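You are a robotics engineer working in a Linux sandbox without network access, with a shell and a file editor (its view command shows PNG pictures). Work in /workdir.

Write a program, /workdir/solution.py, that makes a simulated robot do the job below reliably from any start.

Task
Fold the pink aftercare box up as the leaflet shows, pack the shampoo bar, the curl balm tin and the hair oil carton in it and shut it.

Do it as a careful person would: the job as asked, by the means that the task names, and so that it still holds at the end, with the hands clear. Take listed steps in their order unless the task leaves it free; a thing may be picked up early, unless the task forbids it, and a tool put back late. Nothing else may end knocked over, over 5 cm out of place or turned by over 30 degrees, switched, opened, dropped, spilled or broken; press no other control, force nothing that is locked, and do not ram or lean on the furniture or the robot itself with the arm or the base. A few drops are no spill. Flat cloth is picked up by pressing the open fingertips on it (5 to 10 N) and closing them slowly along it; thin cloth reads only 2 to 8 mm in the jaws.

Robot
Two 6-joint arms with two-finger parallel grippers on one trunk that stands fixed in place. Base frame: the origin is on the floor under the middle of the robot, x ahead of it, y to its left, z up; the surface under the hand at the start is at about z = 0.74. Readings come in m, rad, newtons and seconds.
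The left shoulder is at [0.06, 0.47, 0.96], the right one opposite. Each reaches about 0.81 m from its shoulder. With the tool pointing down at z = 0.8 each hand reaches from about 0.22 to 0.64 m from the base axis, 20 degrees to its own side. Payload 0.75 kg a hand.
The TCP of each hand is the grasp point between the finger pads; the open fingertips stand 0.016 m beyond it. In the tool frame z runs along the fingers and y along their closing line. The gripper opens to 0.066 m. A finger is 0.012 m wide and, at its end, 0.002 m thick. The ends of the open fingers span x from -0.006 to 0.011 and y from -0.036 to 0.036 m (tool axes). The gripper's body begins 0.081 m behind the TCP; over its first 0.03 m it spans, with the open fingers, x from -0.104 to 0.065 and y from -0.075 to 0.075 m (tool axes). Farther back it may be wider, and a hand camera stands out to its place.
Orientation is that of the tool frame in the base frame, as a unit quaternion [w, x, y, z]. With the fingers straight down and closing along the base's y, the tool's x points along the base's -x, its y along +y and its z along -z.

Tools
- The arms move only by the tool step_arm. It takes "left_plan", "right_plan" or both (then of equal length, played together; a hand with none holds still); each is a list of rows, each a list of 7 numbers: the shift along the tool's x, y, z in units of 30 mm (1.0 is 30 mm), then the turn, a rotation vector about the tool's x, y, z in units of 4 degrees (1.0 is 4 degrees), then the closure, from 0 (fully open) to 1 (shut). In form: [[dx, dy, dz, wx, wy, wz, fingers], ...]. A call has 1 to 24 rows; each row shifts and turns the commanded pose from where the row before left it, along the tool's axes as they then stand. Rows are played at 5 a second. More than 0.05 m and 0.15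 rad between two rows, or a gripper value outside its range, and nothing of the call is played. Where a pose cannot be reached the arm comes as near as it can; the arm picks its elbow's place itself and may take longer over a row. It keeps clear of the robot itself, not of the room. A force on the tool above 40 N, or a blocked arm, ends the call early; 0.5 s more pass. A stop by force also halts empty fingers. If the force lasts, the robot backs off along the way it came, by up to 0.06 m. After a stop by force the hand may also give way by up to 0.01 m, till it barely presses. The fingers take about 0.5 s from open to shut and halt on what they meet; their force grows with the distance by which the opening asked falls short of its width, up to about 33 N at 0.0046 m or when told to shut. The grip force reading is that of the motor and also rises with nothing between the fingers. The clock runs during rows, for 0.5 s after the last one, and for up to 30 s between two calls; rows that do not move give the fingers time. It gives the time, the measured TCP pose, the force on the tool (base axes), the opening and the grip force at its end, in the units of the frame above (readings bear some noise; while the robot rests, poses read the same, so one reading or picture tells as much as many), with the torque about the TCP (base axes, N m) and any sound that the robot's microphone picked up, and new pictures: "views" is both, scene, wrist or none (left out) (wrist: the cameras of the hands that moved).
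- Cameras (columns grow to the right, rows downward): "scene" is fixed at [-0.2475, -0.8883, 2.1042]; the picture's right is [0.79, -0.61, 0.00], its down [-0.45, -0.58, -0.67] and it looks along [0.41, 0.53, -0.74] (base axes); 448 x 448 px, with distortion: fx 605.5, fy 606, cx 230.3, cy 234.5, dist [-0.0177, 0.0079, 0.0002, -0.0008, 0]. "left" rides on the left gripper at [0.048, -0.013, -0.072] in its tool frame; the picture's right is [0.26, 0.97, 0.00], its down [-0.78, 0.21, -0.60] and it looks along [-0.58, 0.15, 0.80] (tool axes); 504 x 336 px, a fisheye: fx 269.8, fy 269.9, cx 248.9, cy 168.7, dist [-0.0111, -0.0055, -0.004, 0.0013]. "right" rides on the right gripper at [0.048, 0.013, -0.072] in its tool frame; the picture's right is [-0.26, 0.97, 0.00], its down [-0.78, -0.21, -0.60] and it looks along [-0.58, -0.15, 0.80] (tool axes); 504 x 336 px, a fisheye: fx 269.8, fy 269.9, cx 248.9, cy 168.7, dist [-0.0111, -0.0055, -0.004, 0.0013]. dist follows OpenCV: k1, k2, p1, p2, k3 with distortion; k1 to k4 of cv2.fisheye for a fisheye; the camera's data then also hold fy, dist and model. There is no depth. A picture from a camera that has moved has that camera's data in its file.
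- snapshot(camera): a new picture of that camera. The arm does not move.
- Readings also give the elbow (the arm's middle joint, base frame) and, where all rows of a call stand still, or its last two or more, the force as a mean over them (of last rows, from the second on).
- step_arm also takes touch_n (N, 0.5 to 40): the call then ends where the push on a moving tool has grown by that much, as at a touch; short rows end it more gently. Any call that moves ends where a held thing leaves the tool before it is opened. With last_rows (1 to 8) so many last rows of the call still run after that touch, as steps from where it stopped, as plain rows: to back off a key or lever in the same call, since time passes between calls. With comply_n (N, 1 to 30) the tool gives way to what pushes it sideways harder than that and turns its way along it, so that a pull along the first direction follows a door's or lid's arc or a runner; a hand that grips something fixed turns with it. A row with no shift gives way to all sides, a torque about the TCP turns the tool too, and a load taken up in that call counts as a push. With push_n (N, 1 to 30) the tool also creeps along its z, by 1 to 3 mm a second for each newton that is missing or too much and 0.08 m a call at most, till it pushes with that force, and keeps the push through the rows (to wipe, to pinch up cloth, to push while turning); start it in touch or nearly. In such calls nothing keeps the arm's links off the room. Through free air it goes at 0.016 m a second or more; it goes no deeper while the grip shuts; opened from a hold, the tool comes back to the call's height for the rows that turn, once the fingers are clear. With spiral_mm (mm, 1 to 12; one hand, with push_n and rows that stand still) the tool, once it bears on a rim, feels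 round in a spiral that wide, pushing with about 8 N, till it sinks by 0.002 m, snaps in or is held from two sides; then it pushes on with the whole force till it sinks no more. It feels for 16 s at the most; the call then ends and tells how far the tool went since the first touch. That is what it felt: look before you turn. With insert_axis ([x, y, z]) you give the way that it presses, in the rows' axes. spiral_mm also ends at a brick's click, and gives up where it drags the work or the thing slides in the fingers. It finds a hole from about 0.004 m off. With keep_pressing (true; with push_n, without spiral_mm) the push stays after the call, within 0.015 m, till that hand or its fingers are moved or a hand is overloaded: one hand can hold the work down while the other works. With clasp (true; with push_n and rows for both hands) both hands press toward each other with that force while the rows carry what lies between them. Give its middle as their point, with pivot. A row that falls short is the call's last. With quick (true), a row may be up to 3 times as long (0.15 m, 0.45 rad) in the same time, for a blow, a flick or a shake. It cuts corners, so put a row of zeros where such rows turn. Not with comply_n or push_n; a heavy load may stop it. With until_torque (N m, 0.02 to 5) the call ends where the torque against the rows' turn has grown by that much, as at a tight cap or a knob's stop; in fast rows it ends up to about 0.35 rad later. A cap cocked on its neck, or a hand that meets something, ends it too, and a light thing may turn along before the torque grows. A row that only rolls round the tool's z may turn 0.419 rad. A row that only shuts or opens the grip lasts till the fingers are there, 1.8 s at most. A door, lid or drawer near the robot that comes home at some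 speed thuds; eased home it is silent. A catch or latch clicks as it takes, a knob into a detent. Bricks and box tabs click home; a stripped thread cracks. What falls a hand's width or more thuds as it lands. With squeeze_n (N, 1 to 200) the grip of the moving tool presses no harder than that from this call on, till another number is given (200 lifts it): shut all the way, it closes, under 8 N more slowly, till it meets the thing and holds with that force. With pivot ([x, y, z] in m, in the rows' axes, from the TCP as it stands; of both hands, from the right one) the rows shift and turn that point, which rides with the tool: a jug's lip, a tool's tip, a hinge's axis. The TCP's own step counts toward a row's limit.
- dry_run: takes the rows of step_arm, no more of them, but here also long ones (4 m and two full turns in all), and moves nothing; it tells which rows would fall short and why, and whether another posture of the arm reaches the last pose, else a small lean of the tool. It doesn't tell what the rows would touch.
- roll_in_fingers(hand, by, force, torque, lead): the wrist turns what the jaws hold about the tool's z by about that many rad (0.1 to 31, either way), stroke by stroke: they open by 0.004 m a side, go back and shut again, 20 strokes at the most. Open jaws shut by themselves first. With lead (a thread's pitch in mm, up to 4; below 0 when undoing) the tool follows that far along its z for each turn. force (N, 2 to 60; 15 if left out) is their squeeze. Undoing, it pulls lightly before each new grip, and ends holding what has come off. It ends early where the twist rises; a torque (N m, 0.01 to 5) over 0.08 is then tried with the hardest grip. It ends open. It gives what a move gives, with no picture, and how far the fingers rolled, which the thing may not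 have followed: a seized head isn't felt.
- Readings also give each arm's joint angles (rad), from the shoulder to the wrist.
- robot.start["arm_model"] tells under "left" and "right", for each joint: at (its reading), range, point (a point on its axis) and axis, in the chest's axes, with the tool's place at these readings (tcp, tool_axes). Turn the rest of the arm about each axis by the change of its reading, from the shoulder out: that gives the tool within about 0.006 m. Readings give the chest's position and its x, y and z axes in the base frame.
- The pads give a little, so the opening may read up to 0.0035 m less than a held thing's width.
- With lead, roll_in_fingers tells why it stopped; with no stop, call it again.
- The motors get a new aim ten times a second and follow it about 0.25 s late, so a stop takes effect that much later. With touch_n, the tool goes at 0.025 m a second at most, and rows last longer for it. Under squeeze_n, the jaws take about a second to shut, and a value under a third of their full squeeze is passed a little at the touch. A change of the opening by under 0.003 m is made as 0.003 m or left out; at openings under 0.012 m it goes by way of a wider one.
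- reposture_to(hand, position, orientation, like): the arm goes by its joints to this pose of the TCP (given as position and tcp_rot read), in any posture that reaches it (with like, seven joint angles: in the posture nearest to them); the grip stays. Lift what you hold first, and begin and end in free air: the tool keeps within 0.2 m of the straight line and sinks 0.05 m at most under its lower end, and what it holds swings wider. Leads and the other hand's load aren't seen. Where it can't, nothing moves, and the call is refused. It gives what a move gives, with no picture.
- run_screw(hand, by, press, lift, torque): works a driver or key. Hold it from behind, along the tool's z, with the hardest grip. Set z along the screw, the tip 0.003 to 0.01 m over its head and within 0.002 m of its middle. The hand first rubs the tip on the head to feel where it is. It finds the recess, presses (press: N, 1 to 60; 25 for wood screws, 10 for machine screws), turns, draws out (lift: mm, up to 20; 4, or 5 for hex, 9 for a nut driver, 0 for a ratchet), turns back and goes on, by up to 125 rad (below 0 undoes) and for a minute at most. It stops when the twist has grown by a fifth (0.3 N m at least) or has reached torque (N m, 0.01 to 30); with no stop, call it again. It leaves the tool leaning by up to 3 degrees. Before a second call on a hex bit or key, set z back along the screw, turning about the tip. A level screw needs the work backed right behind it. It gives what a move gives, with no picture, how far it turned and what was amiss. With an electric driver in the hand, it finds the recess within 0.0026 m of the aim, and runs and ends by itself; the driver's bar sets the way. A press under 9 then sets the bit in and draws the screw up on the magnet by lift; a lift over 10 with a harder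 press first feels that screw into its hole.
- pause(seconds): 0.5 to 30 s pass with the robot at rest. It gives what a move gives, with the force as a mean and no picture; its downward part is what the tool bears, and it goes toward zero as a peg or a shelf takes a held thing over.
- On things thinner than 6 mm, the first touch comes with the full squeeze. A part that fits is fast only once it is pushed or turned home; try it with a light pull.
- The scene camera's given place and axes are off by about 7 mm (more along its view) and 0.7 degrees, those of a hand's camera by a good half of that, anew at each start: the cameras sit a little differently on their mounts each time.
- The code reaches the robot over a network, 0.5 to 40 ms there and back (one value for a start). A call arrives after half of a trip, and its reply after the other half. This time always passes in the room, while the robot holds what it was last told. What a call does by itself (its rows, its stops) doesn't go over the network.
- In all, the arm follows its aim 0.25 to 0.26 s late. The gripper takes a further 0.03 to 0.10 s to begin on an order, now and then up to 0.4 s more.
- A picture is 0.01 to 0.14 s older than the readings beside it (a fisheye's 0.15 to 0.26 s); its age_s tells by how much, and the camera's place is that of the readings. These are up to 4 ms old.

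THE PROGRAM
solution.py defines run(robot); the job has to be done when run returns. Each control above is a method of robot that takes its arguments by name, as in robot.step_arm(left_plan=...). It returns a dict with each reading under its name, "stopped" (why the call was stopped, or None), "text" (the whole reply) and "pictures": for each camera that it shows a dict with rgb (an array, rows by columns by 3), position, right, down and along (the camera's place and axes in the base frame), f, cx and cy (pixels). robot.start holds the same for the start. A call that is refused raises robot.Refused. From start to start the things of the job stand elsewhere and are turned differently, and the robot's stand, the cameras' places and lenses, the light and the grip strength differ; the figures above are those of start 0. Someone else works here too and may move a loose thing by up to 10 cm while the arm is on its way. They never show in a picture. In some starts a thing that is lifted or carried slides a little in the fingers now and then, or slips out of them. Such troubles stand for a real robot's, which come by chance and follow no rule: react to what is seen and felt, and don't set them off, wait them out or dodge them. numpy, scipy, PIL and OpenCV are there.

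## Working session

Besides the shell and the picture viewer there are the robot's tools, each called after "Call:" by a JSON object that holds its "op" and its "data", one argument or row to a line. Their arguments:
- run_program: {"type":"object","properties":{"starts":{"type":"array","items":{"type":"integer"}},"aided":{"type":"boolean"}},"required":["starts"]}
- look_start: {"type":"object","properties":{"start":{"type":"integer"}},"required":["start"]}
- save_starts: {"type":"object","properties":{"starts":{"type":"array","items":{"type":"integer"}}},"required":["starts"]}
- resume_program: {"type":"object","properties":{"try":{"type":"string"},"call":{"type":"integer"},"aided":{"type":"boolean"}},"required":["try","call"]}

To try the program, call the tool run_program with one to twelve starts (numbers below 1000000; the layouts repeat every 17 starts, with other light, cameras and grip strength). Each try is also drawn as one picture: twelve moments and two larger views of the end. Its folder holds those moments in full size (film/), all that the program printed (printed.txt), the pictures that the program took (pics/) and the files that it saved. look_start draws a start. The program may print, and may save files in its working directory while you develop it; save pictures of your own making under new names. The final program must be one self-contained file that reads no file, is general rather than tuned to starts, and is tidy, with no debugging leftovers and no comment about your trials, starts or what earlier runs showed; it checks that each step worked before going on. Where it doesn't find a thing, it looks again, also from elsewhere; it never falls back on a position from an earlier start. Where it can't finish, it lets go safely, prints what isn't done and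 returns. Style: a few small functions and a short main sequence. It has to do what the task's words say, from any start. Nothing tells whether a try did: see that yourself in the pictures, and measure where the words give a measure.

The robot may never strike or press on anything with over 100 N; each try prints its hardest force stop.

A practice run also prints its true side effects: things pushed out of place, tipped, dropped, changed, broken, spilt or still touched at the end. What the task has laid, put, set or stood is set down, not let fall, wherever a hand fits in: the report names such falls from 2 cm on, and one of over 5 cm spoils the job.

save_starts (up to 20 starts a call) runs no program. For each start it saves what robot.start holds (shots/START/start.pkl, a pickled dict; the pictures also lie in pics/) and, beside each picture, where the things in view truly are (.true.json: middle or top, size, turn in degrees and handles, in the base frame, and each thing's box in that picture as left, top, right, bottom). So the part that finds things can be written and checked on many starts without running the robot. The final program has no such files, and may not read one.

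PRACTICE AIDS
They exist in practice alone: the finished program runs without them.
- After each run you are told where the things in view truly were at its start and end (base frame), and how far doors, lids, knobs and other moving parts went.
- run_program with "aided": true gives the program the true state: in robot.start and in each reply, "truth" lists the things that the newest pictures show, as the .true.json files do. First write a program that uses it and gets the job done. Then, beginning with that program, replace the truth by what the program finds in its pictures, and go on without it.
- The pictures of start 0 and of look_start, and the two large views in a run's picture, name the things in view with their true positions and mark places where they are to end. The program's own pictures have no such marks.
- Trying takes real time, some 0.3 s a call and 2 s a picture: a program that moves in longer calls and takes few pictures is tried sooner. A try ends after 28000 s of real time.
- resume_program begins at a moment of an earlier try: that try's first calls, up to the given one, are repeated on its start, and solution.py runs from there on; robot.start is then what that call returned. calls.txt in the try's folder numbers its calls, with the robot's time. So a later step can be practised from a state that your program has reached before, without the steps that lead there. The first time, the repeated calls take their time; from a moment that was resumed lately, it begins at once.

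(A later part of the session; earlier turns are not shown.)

View /tmp/a.png

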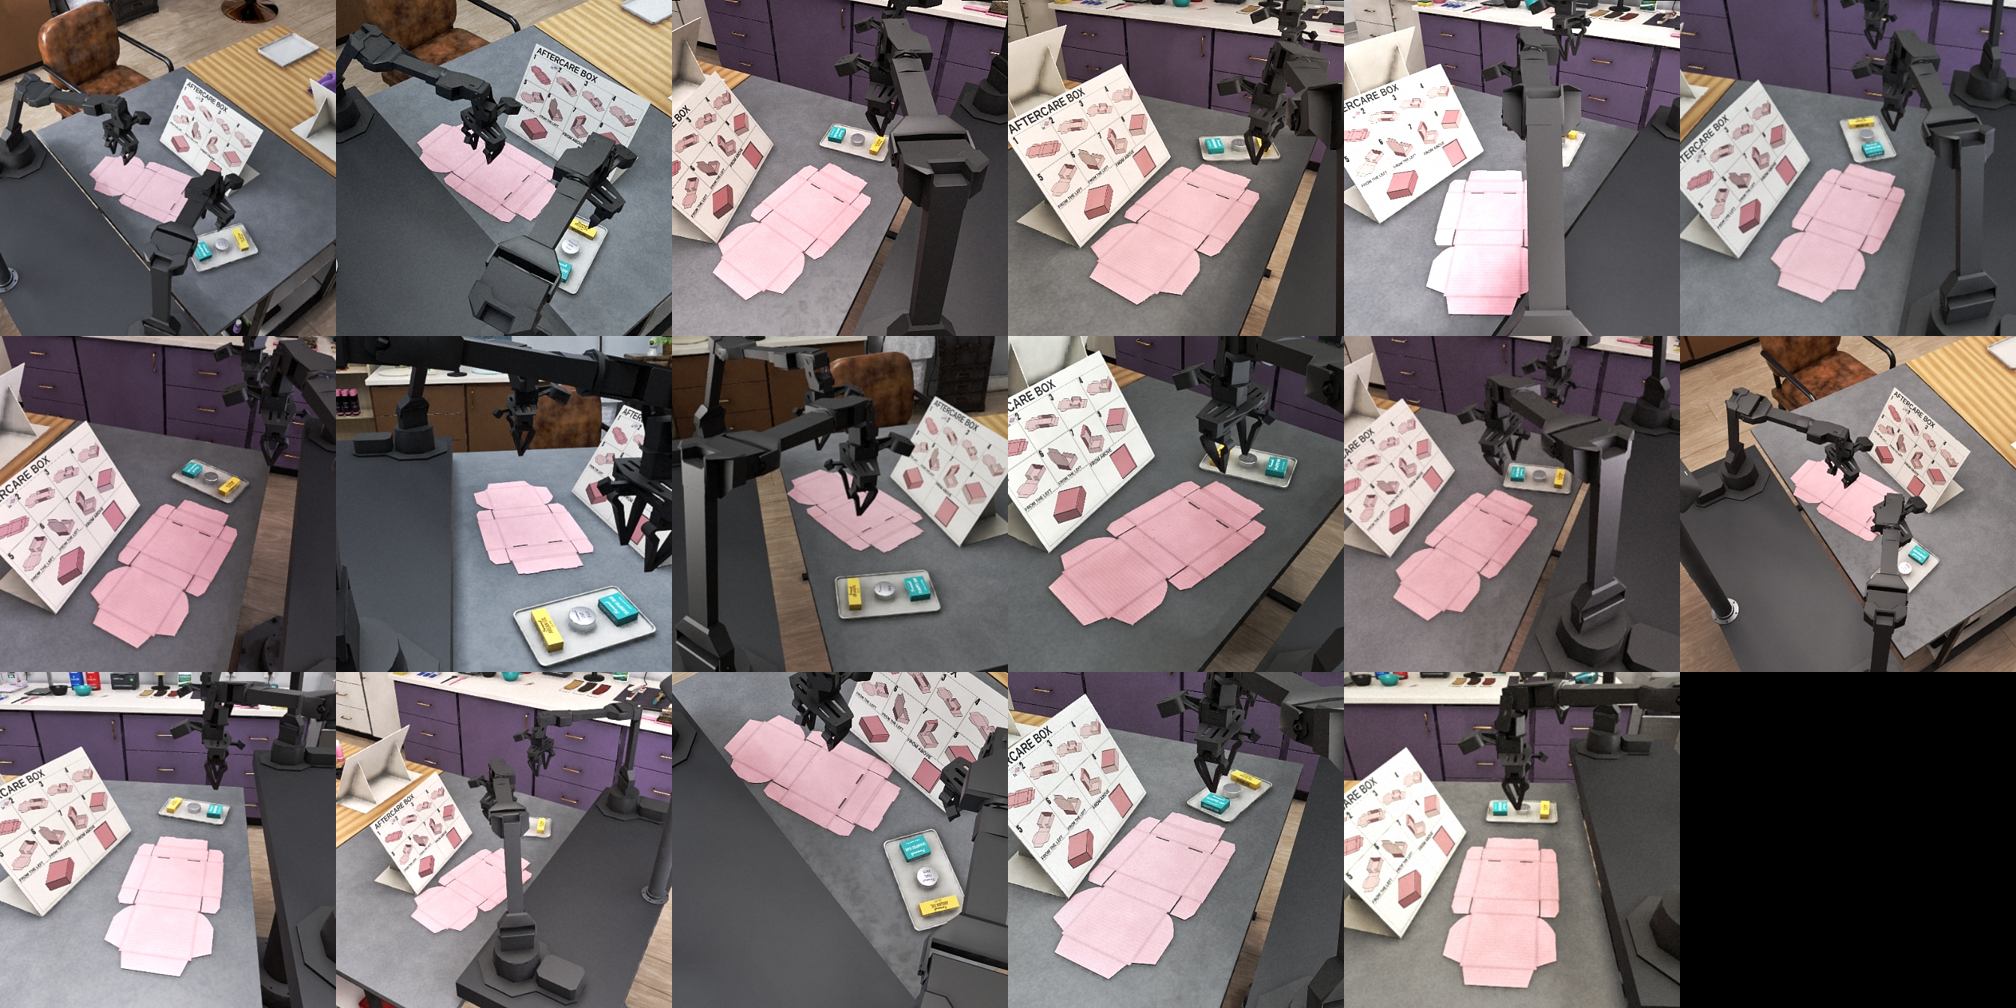

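View /tmp/b.png

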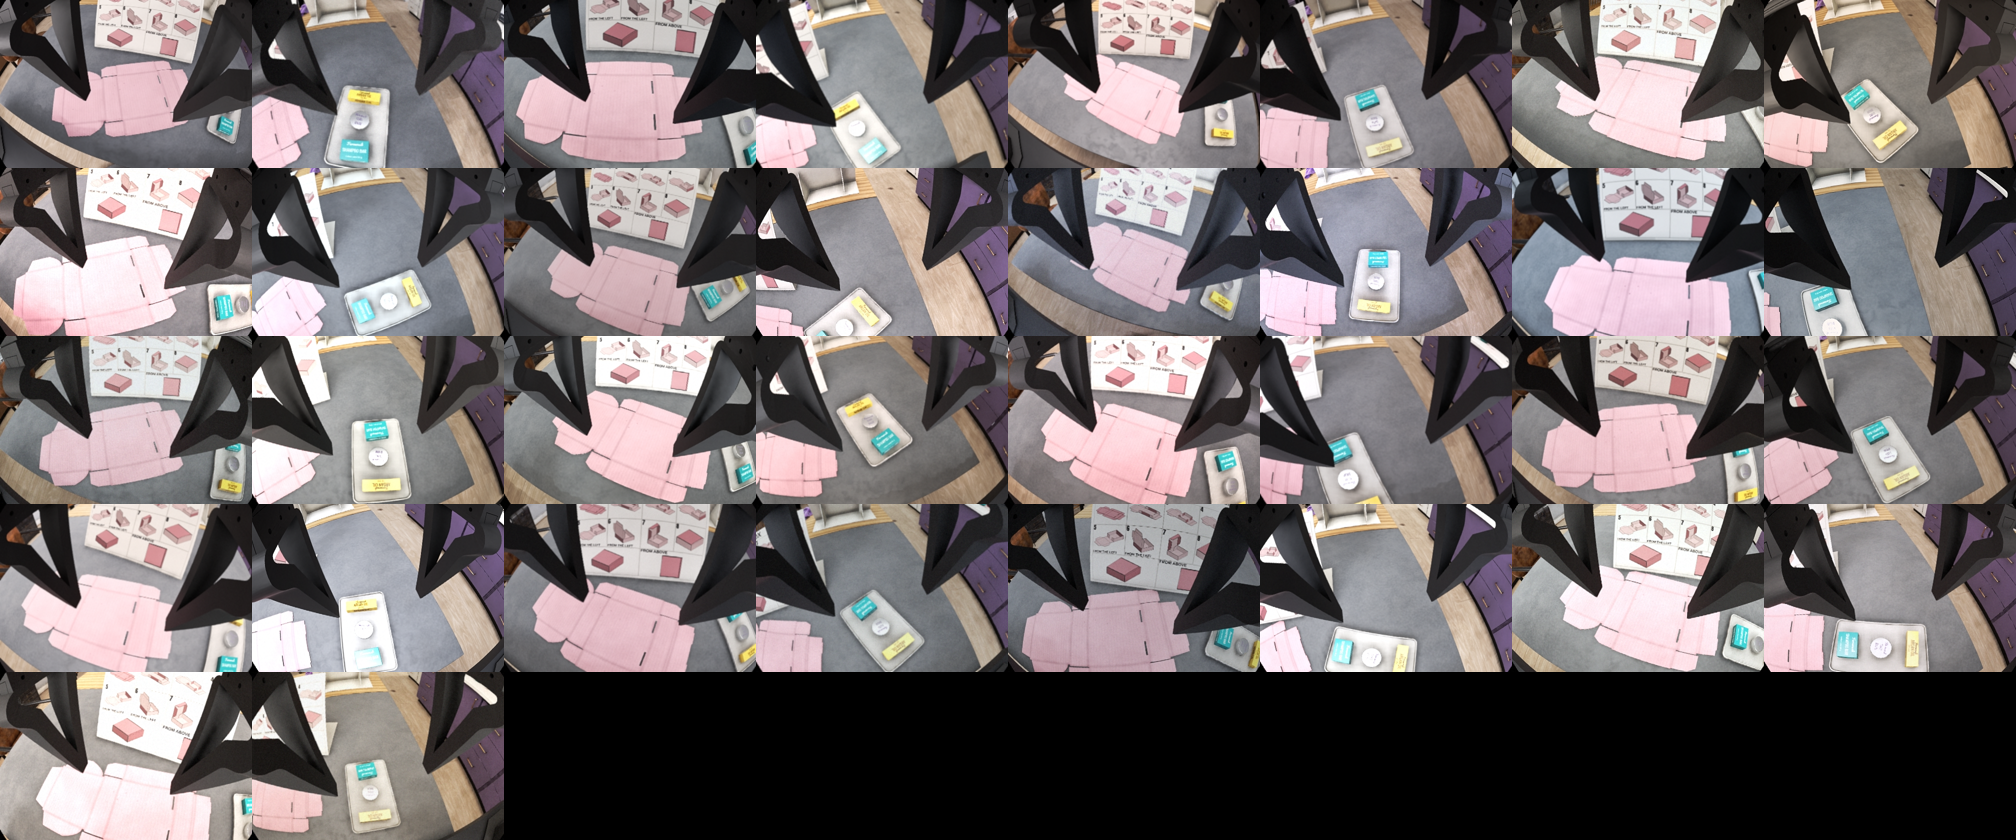

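```bash
cd /workdir; ls dev; wc -l dev/*.py
```

```text
bak
base0.py
bundle.py
clear.py
curl.txt
dbg.py
errm.py
exp_base.py
fake.py
film.py
fing.py
fing2.py
flap.txt
flatfit.py
fric.py
fric2.py
fric3.py
fric4.py
fric5.py
fric6.py
fric7.py
kin.py
lg
ltag.txt
mk.sh
p1_arm.py
p2_box.py
p4_job.py
plot.py
rel.txt
run.txt
srch.py
top.py
u.py
   19 dev/base0.py
   66 dev/bundle.py
   40 dev/clear.py
   57 dev/dbg.py
   21 dev/errm.py
   57 dev/exp_base.py
   69 dev/fake.py
   15 dev/film.py
   18 dev/fing.py
   68 dev/fing2.py
   62 dev/flatfit.py
   11 dev/fric.py
   12 dev/fric2.py
   19 dev/fric3.py
   22 dev/fric4.py
   21 dev/fric5.py
   12 dev/fric6.py
   16 dev/fric7.py
   38 dev/kin.py
  256 dev/p1_arm.py
   41 dev/p2_box.py
  440 dev/p4_job.py
   14 dev/plot.py
   33 dev/srch.py
   10 dev/top.py
   42 dev/u.py
 1479 total
```

```bash
cd /workdir/dev; cat p1_arm.py p2_box.py
```

```text
"""Folds the pink mailer box, packs the three goods and shuts the lid."""
import cv2
import numpy as np
from scipy.spatial.transform import Rotation

MM = 1e-3
JOINTS = [0, 1, 3, 4, 5, 6]
OPEN = 0.066
ELBOW_MIN = 0.55
TABLE = 0.74
TIP = np.array([3.4, 0.0, 15.65]) * MM
DOWN = np.diag([-1.0, 1.0, -1.0])


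def rotv(v):
    return cv2.Rodrigues(np.asarray(v, float))[0]


def logr(R):
    return Rotation.from_matrix(R).as_rotvec()


def rx(deg):
    return rotv([np.radians(deg), 0, 0])


def ry(deg):
    return rotv([0, np.radians(deg), 0])


def rz(deg):
    return rotv([0, 0, np.radians(deg)])


def frame(R, p):
    T = np.eye(4)
    T[:3, :3], T[:3, 3] = R, p
    return T


def apply(T, points):
    return np.asarray(points) @ T[:3, :3].T + T[:3, 3]


def blend(A, B, s):
    R = A[:3, :3] @ rotv(s * logr(A[:3, :3].T @ B[:3, :3]))
    return frame(R, (1 - s) * A[:3, 3] + s * B[:3, 3])


def gap(A, B):
    return np.linalg.norm(A[:3, 3] - B[:3, 3]), np.linalg.norm(logr(A[:3, :3].T @ B[:3, :3]))


class Mishap(Exception):
    """A step did not go as planned."""


class Arm:
    """One arm: its kinematics, its calibration and what its motors were last told."""

    STIFFNESS = np.array([62, 290, 220, 40, 85, 12])
    SAG = np.array([0, 23, 20, 45, 45, 0]) * 1e-3
    DRAG = np.array([2, 2, 2, 2, 2, 0]) * 1e-3
    LOAD_DRAG = np.array([0, 12, 11, 30, 30, 0]) * 1e-3

    def __init__(self, robot, name):
        self.robot, self.name = robot, name
        model = robot.start["arm_model"][name]
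        chest = np.array(robot.start["chest position"])
        self.at = np.array(model["at"])[JOINTS]
        self.range = np.array(model["range"])[JOINTS]
        self.points = np.array(model["point"])[JOINTS] + chest
        axes = np.array(model["axis"])[JOINTS]
        self.axes = axes / np.linalg.norm(axes, axis=1, keepdims=True)
        self.home = frame(Rotation.from_matrix(np.array(model["tool_axes"]).T).as_matrix(), model["tcp"] + chest)
        reach = self.points[4] - self.points[0]
        self.heading = np.arctan2(reach[1], reach[0])
        self.offset, self.shift = np.zeros(6), np.zeros(3)
        self.read(robot.start)
        self.width, self.carrying = min(self.opening, OPEN), False
        self.forget()

    def forget(self):
        self.aim, self.told = self.q.copy(), self.q.copy()
        self.bias, self.way, self.push = np.zeros(6), np.zeros(6), np.zeros(3)

    def chain(self, q):
        T, points, axes = np.eye(4), [], []
        for point, axis, angle in zip(self.points, self.axes, q - self.at):
            points.append(apply(T, point))
            axes.append(T[:3, :3] @ axis)
            R = rotv(axis * angle)
            T = T @ frame(R, point - R @ point)
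        return T @ self.home, np.array(points), np.array(axes)

    def tip(self, q=None):
        """True pose of the point midway between the fingertips."""
        T = self.chain((self.q if q is None else q) + self.offset)[0]
        return frame(T[:3, :3], apply(T, TIP) + self.shift)

    def solve(self, tip, q):
        """Joint readings near q that put the fingertips at a true pose, and by how much they miss it."""
        goal = apply(tip, -TIP) - self.shift
        for _ in range(60):
            now, points, axes = self.chain(q + self.offset)
            miss = np.r_[goal - now[:3, 3], 0.2 * logr(tip[:3, :3] @ now[:3, :3].T)]
            if np.abs(miss).max() < 2e-5:
                break
            J = np.r_[np.cross(axes, now[:3, 3] - points).T, 0.2 * axes.T]
            step = J.T @ np.linalg.solve(J @ J.T + 2e-5 * np.eye(6), miss)
            q = q + step * min(1, 0.3 / np.abs(step).max())
            q = np.clip(q, self.range[:, 0] + 0.05, self.range[:, 1] - 0.05)
            q[2] = max(q[2], ELBOW_MIN)
        return q, np.linalg.norm(miss)

    def read(self, reply):
        q = np.array(reply[self.name + "_joint angles"])[JOINTS]
        tcp, points, axes = self.chain(q)
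        J = np.cross(axes, tcp[:3, 3] - points).T
        miss = reply[self.name + "_position"] - tcp[:3, 3]
        self.q = q + J.T @ np.linalg.solve(J @ J.T + 0.02 * np.eye(3), miss)
        self.force = np.array(reply[self.name + "_ft_force"])
        self.opening = reply[self.name + "_width"]
        self.reply = reply

    def lead(self, q, push):
        """Motor aim that holds the joints at q against sag and friction while the fingertips push."""
        tcp, points, axes = self.chain(q)
        masses = ((points[2], 2, 0.5), (points[4], 4, 0.5), (apply(tcp, [0, 0, -0.1]), 6, 1.0))
        load = sum(m * (np.arange(6) < n) * np.cross(axes, points - p)[:, 2] for p, n, m in masses)
        self.way = np.clip(self.way + (q - self.aim) / 3e-3, -1, 1)
        if push[2] < 0:
            self.way[1:3] = 1, 0
        self.aim = q
        effort = np.cross(axes, apply(tcp, TIP) - points) @ push / self.STIFFNESS
        return q + self.way * (self.DRAG + self.LOAD_DRAG * np.abs(load)) - self.SAG * load + self.bias + effort

    def row(self, told, width):
        step = np.linalg.inv(self.chain(self.told)[0]) @ self.chain(told)[0]
        self.told, self.width = told, width
        row = (*step[:3, 3] / 0.03, *np.degrees(logr(step[:3, :3])) / 4, np.clip(1 - width / OPEN, 0, 1))
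        return [float(v) for v in row]

    def play(self, orders, **options):
        """Send (motor aim, opening) orders. Card that slides off a fingertip is no reason to stop."""
        while orders:
            rows, done = [], []
            for i, (told, width) in enumerate(orders):
                length, turn = gap(self.chain(self.told)[0], self.chain(told)[0])
                n = int(max(length / 0.045, turn / 0.135)) + 1
                if len(rows) + n > 24:
                    break
                rows += [self.row(q, width) for q in np.linspace(self.told, told, n + 1)[1:]]
                done += [i] * (n - 1) + [i + 1]
            self.read(self.robot.step_arm(**{self.name + "_plan": rows}, **options))
            stop = self.reply["stopped"]
            if stop and "left the tool" in stop and not self.carrying:
                self.told = self.q.copy()
                orders = orders[max(done[int(stop.split()[3]) - 1] - 1, 0):]
            elif stop:
                self.forget()
                self.width = min(self.opening, OPEN)
                raise Mishap(stop)
            else:
                orders = orders[done[-1]:]

    def route(self, goals, step):
        """Joint angles and jaw openings, row by row, through (tip pose, opening) goals."""
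        route, q, width = [], self.aim, self.width
        for goal, new_width in goals:
            start = self.tip(q)
            length, turn = gap(start, goal)
            n = int(max(length / step, turn / min(5 * step, 0.12))) + 1
            for s in np.arange(1, n + 1) / n:
                q, miss = self.solve(blend(start, goal, s), q)
                route.append((q, width + s * (new_width - width)))
            if miss > 4 * MM:
                raise Mishap("the %s hand does not reach" % self.name)
            width = new_width
        return route

    def follow(self, route, push=(0, 0, 0), wait=0, **options):
        before, self.push, orders = self.push, np.array(push, float), []
        for i, (q, width) in enumerate(route):
            s = min(1, (i + 1) / min(3, len(route)))
            orders.append((self.lead(q, before + s * (self.push - before)), width))
        self.play(orders + orders[-1:] * wait, **options)

    def go(self, goals, step=0.02, **options):
        self.follow(self.route(goals, step), **options)

    def grip(self, width, squeeze=200, wait=4):
        self.follow([(self.aim, width)], self.push, wait, squeeze_n=squeeze)

    def trim(self, most=0.012, share=0.8):
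        """Take the miss of the last move into account in the next ones."""
        self.bias = np.clip(self.bias + share * (self.aim - self.q), -most, most)

    def press(self, newtons):
        """Push down where the fingertips stand, correcting by the force that is felt."""
        push = np.array([0.0, 0.0, -newtons])
        for _ in range(3):
            self.follow([(self.aim, self.width)], push, wait=3)
            if abs(self.force[2] - newtons) < 3:
                break
            push[2] = np.clip(push[2] + 0.8 * (self.force[2] - newtons), -newtons - 10, -1)

    def posture(self, tips, spare=0.0):
        """Joint angles, elbow up and wrist unflipped, for a run of tip poses; None where it is out of reach."""
        away = tips[0][:2, 3] - self.points[0][:2]
        waist = self.at[0] + self.axes[0][2] * (np.arctan2(away[1], away[0]) - self.heading)
        for roll in (0.0, 2.0, -2.0):
            q, run = np.array([waist, 0.4, 1.5, 0.0, 1.2, roll]), []
            for tip in tips:
                q, miss = self.solve(tip, q)
                if miss > MM or q[4] < 0.1 or abs(q[5]) > self.range[5, 1] - 0.05 - spare:
                    break
                run.append(q)
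            else:
                return np.array(run)
        return None

    def travel(self, tip, width, clear):
        """Go through free air, at least at height clear, to a tip pose."""
        lifted = [T.copy() for T in (self.tip(self.aim), tip)]
        for T in lifted:
            T[2, 3] = max(T[2, 3], clear)
        run = self.posture([lifted[1], tip])
        if run is None:
            raise Mishap("the %s hand does not reach" % self.name)
        if self.tip()[2, 3] < clear - 0.01:
            self.go([(lifted[0], self.width)], 0.035)
        self.swing(run[0])
        self.go([(tip, width)], 0.03, squeeze_n=200)

    def swing(self, q):
        """Go by the joints to a posture; the motors' aim is then known anew."""
        self.forget()
        self.told = self.lead(q, self.push)
        T = self.chain(self.told)[0]
        x, y, z, w = Rotation.from_matrix(T[:3, :3]).as_quat()
        self.read(self.robot.reposture_to(hand=self.name, position=T[:3, 3].tolist(), orientation=[w, x, y, z],
                                          like=np.insert(self.told, 2, 0).tolist()))


def together(*moves):
    """Move both hands at once; each move is an arm and its (tip pose, opening) goals, one to a row."""
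    plans = {arm.name + "_plan": [arm.row(arm.lead(q, arm.push), width) for q, width in arm.route(goals, 1)]
             for arm, goals in moves}
    reply = moves[0][0].robot.step_arm(**plans)
    for arm, _ in moves:
        arm.read(reply)
        if reply["stopped"]:
            arm.forget()
    if reply["stopped"]:
        raise Mishap(reply["stopped"])


CARD = 3.0
HINGES = {  # panel: parent, a point of its crease on the flat blank (mm), the direction in which it runs out
    "right side": ("base", (81.5, 0), 0),
    "left side": ("base", (-81.5, 0), 180),
    "right front ear": ("right side", (81.5, -73.2), -90),
    "right back ear": ("right side", (81.5, 73.2), 90),
    "left front ear": ("left side", (-81.5, -73.2), -90),
    "left back ear": ("left side", (-81.5, 73.2), 90),
    "front wall": ("base", (0, -76.5), -90),
    "wall top": ("front wall", (0, -125.7), -90),
    "inner wall": ("wall top", (0, -132.6), -90),
    "back wall": ("base", (0, 76.5), 90),
    "lid": ("back wall", (0, 125.7), 90),
    "right lid wing": ("lid", (77, 197), 0),
    "left lid wing": ("lid", (-77, 197), 180),
    "lid flap": ("lid", (0, 268.6), 90),
}


class Box:
    """Where the blank lies and how far each crease is folded (degrees)."""

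    def __init__(self, x, y, yaw):
        self.x, self.y, self.yaw = x, y, yaw
        self.fold = dict.fromkeys(HINGES, 0.0)

    def panel(self, name, fold=None):
        """Takes points of the flat blank (m, z up from its underside) to where this panel has them."""
        if name == "base":
            return frame(rz(self.yaw), [self.x, self.y, TABLE])
        parent, point, heading = HINGES[name]
        point = np.array([*point, CARD / 2]) * MM
        R = rz(heading) @ ry(-{**self.fold, **(fold or {})}[name]) @ rz(-heading)
        return self.panel(parent, fold) @ frame(R, point - R @ point)

    def crease(self, name, fold=None):
        """Frame on a crease: x runs out along the unfolded panel, y along the crease, z to the inside."""
        parent, point, heading = HINGES[name]
        return self.panel(parent, fold) @ frame(rz(heading), np.array([*point, CARD / 2]) * MM)
```

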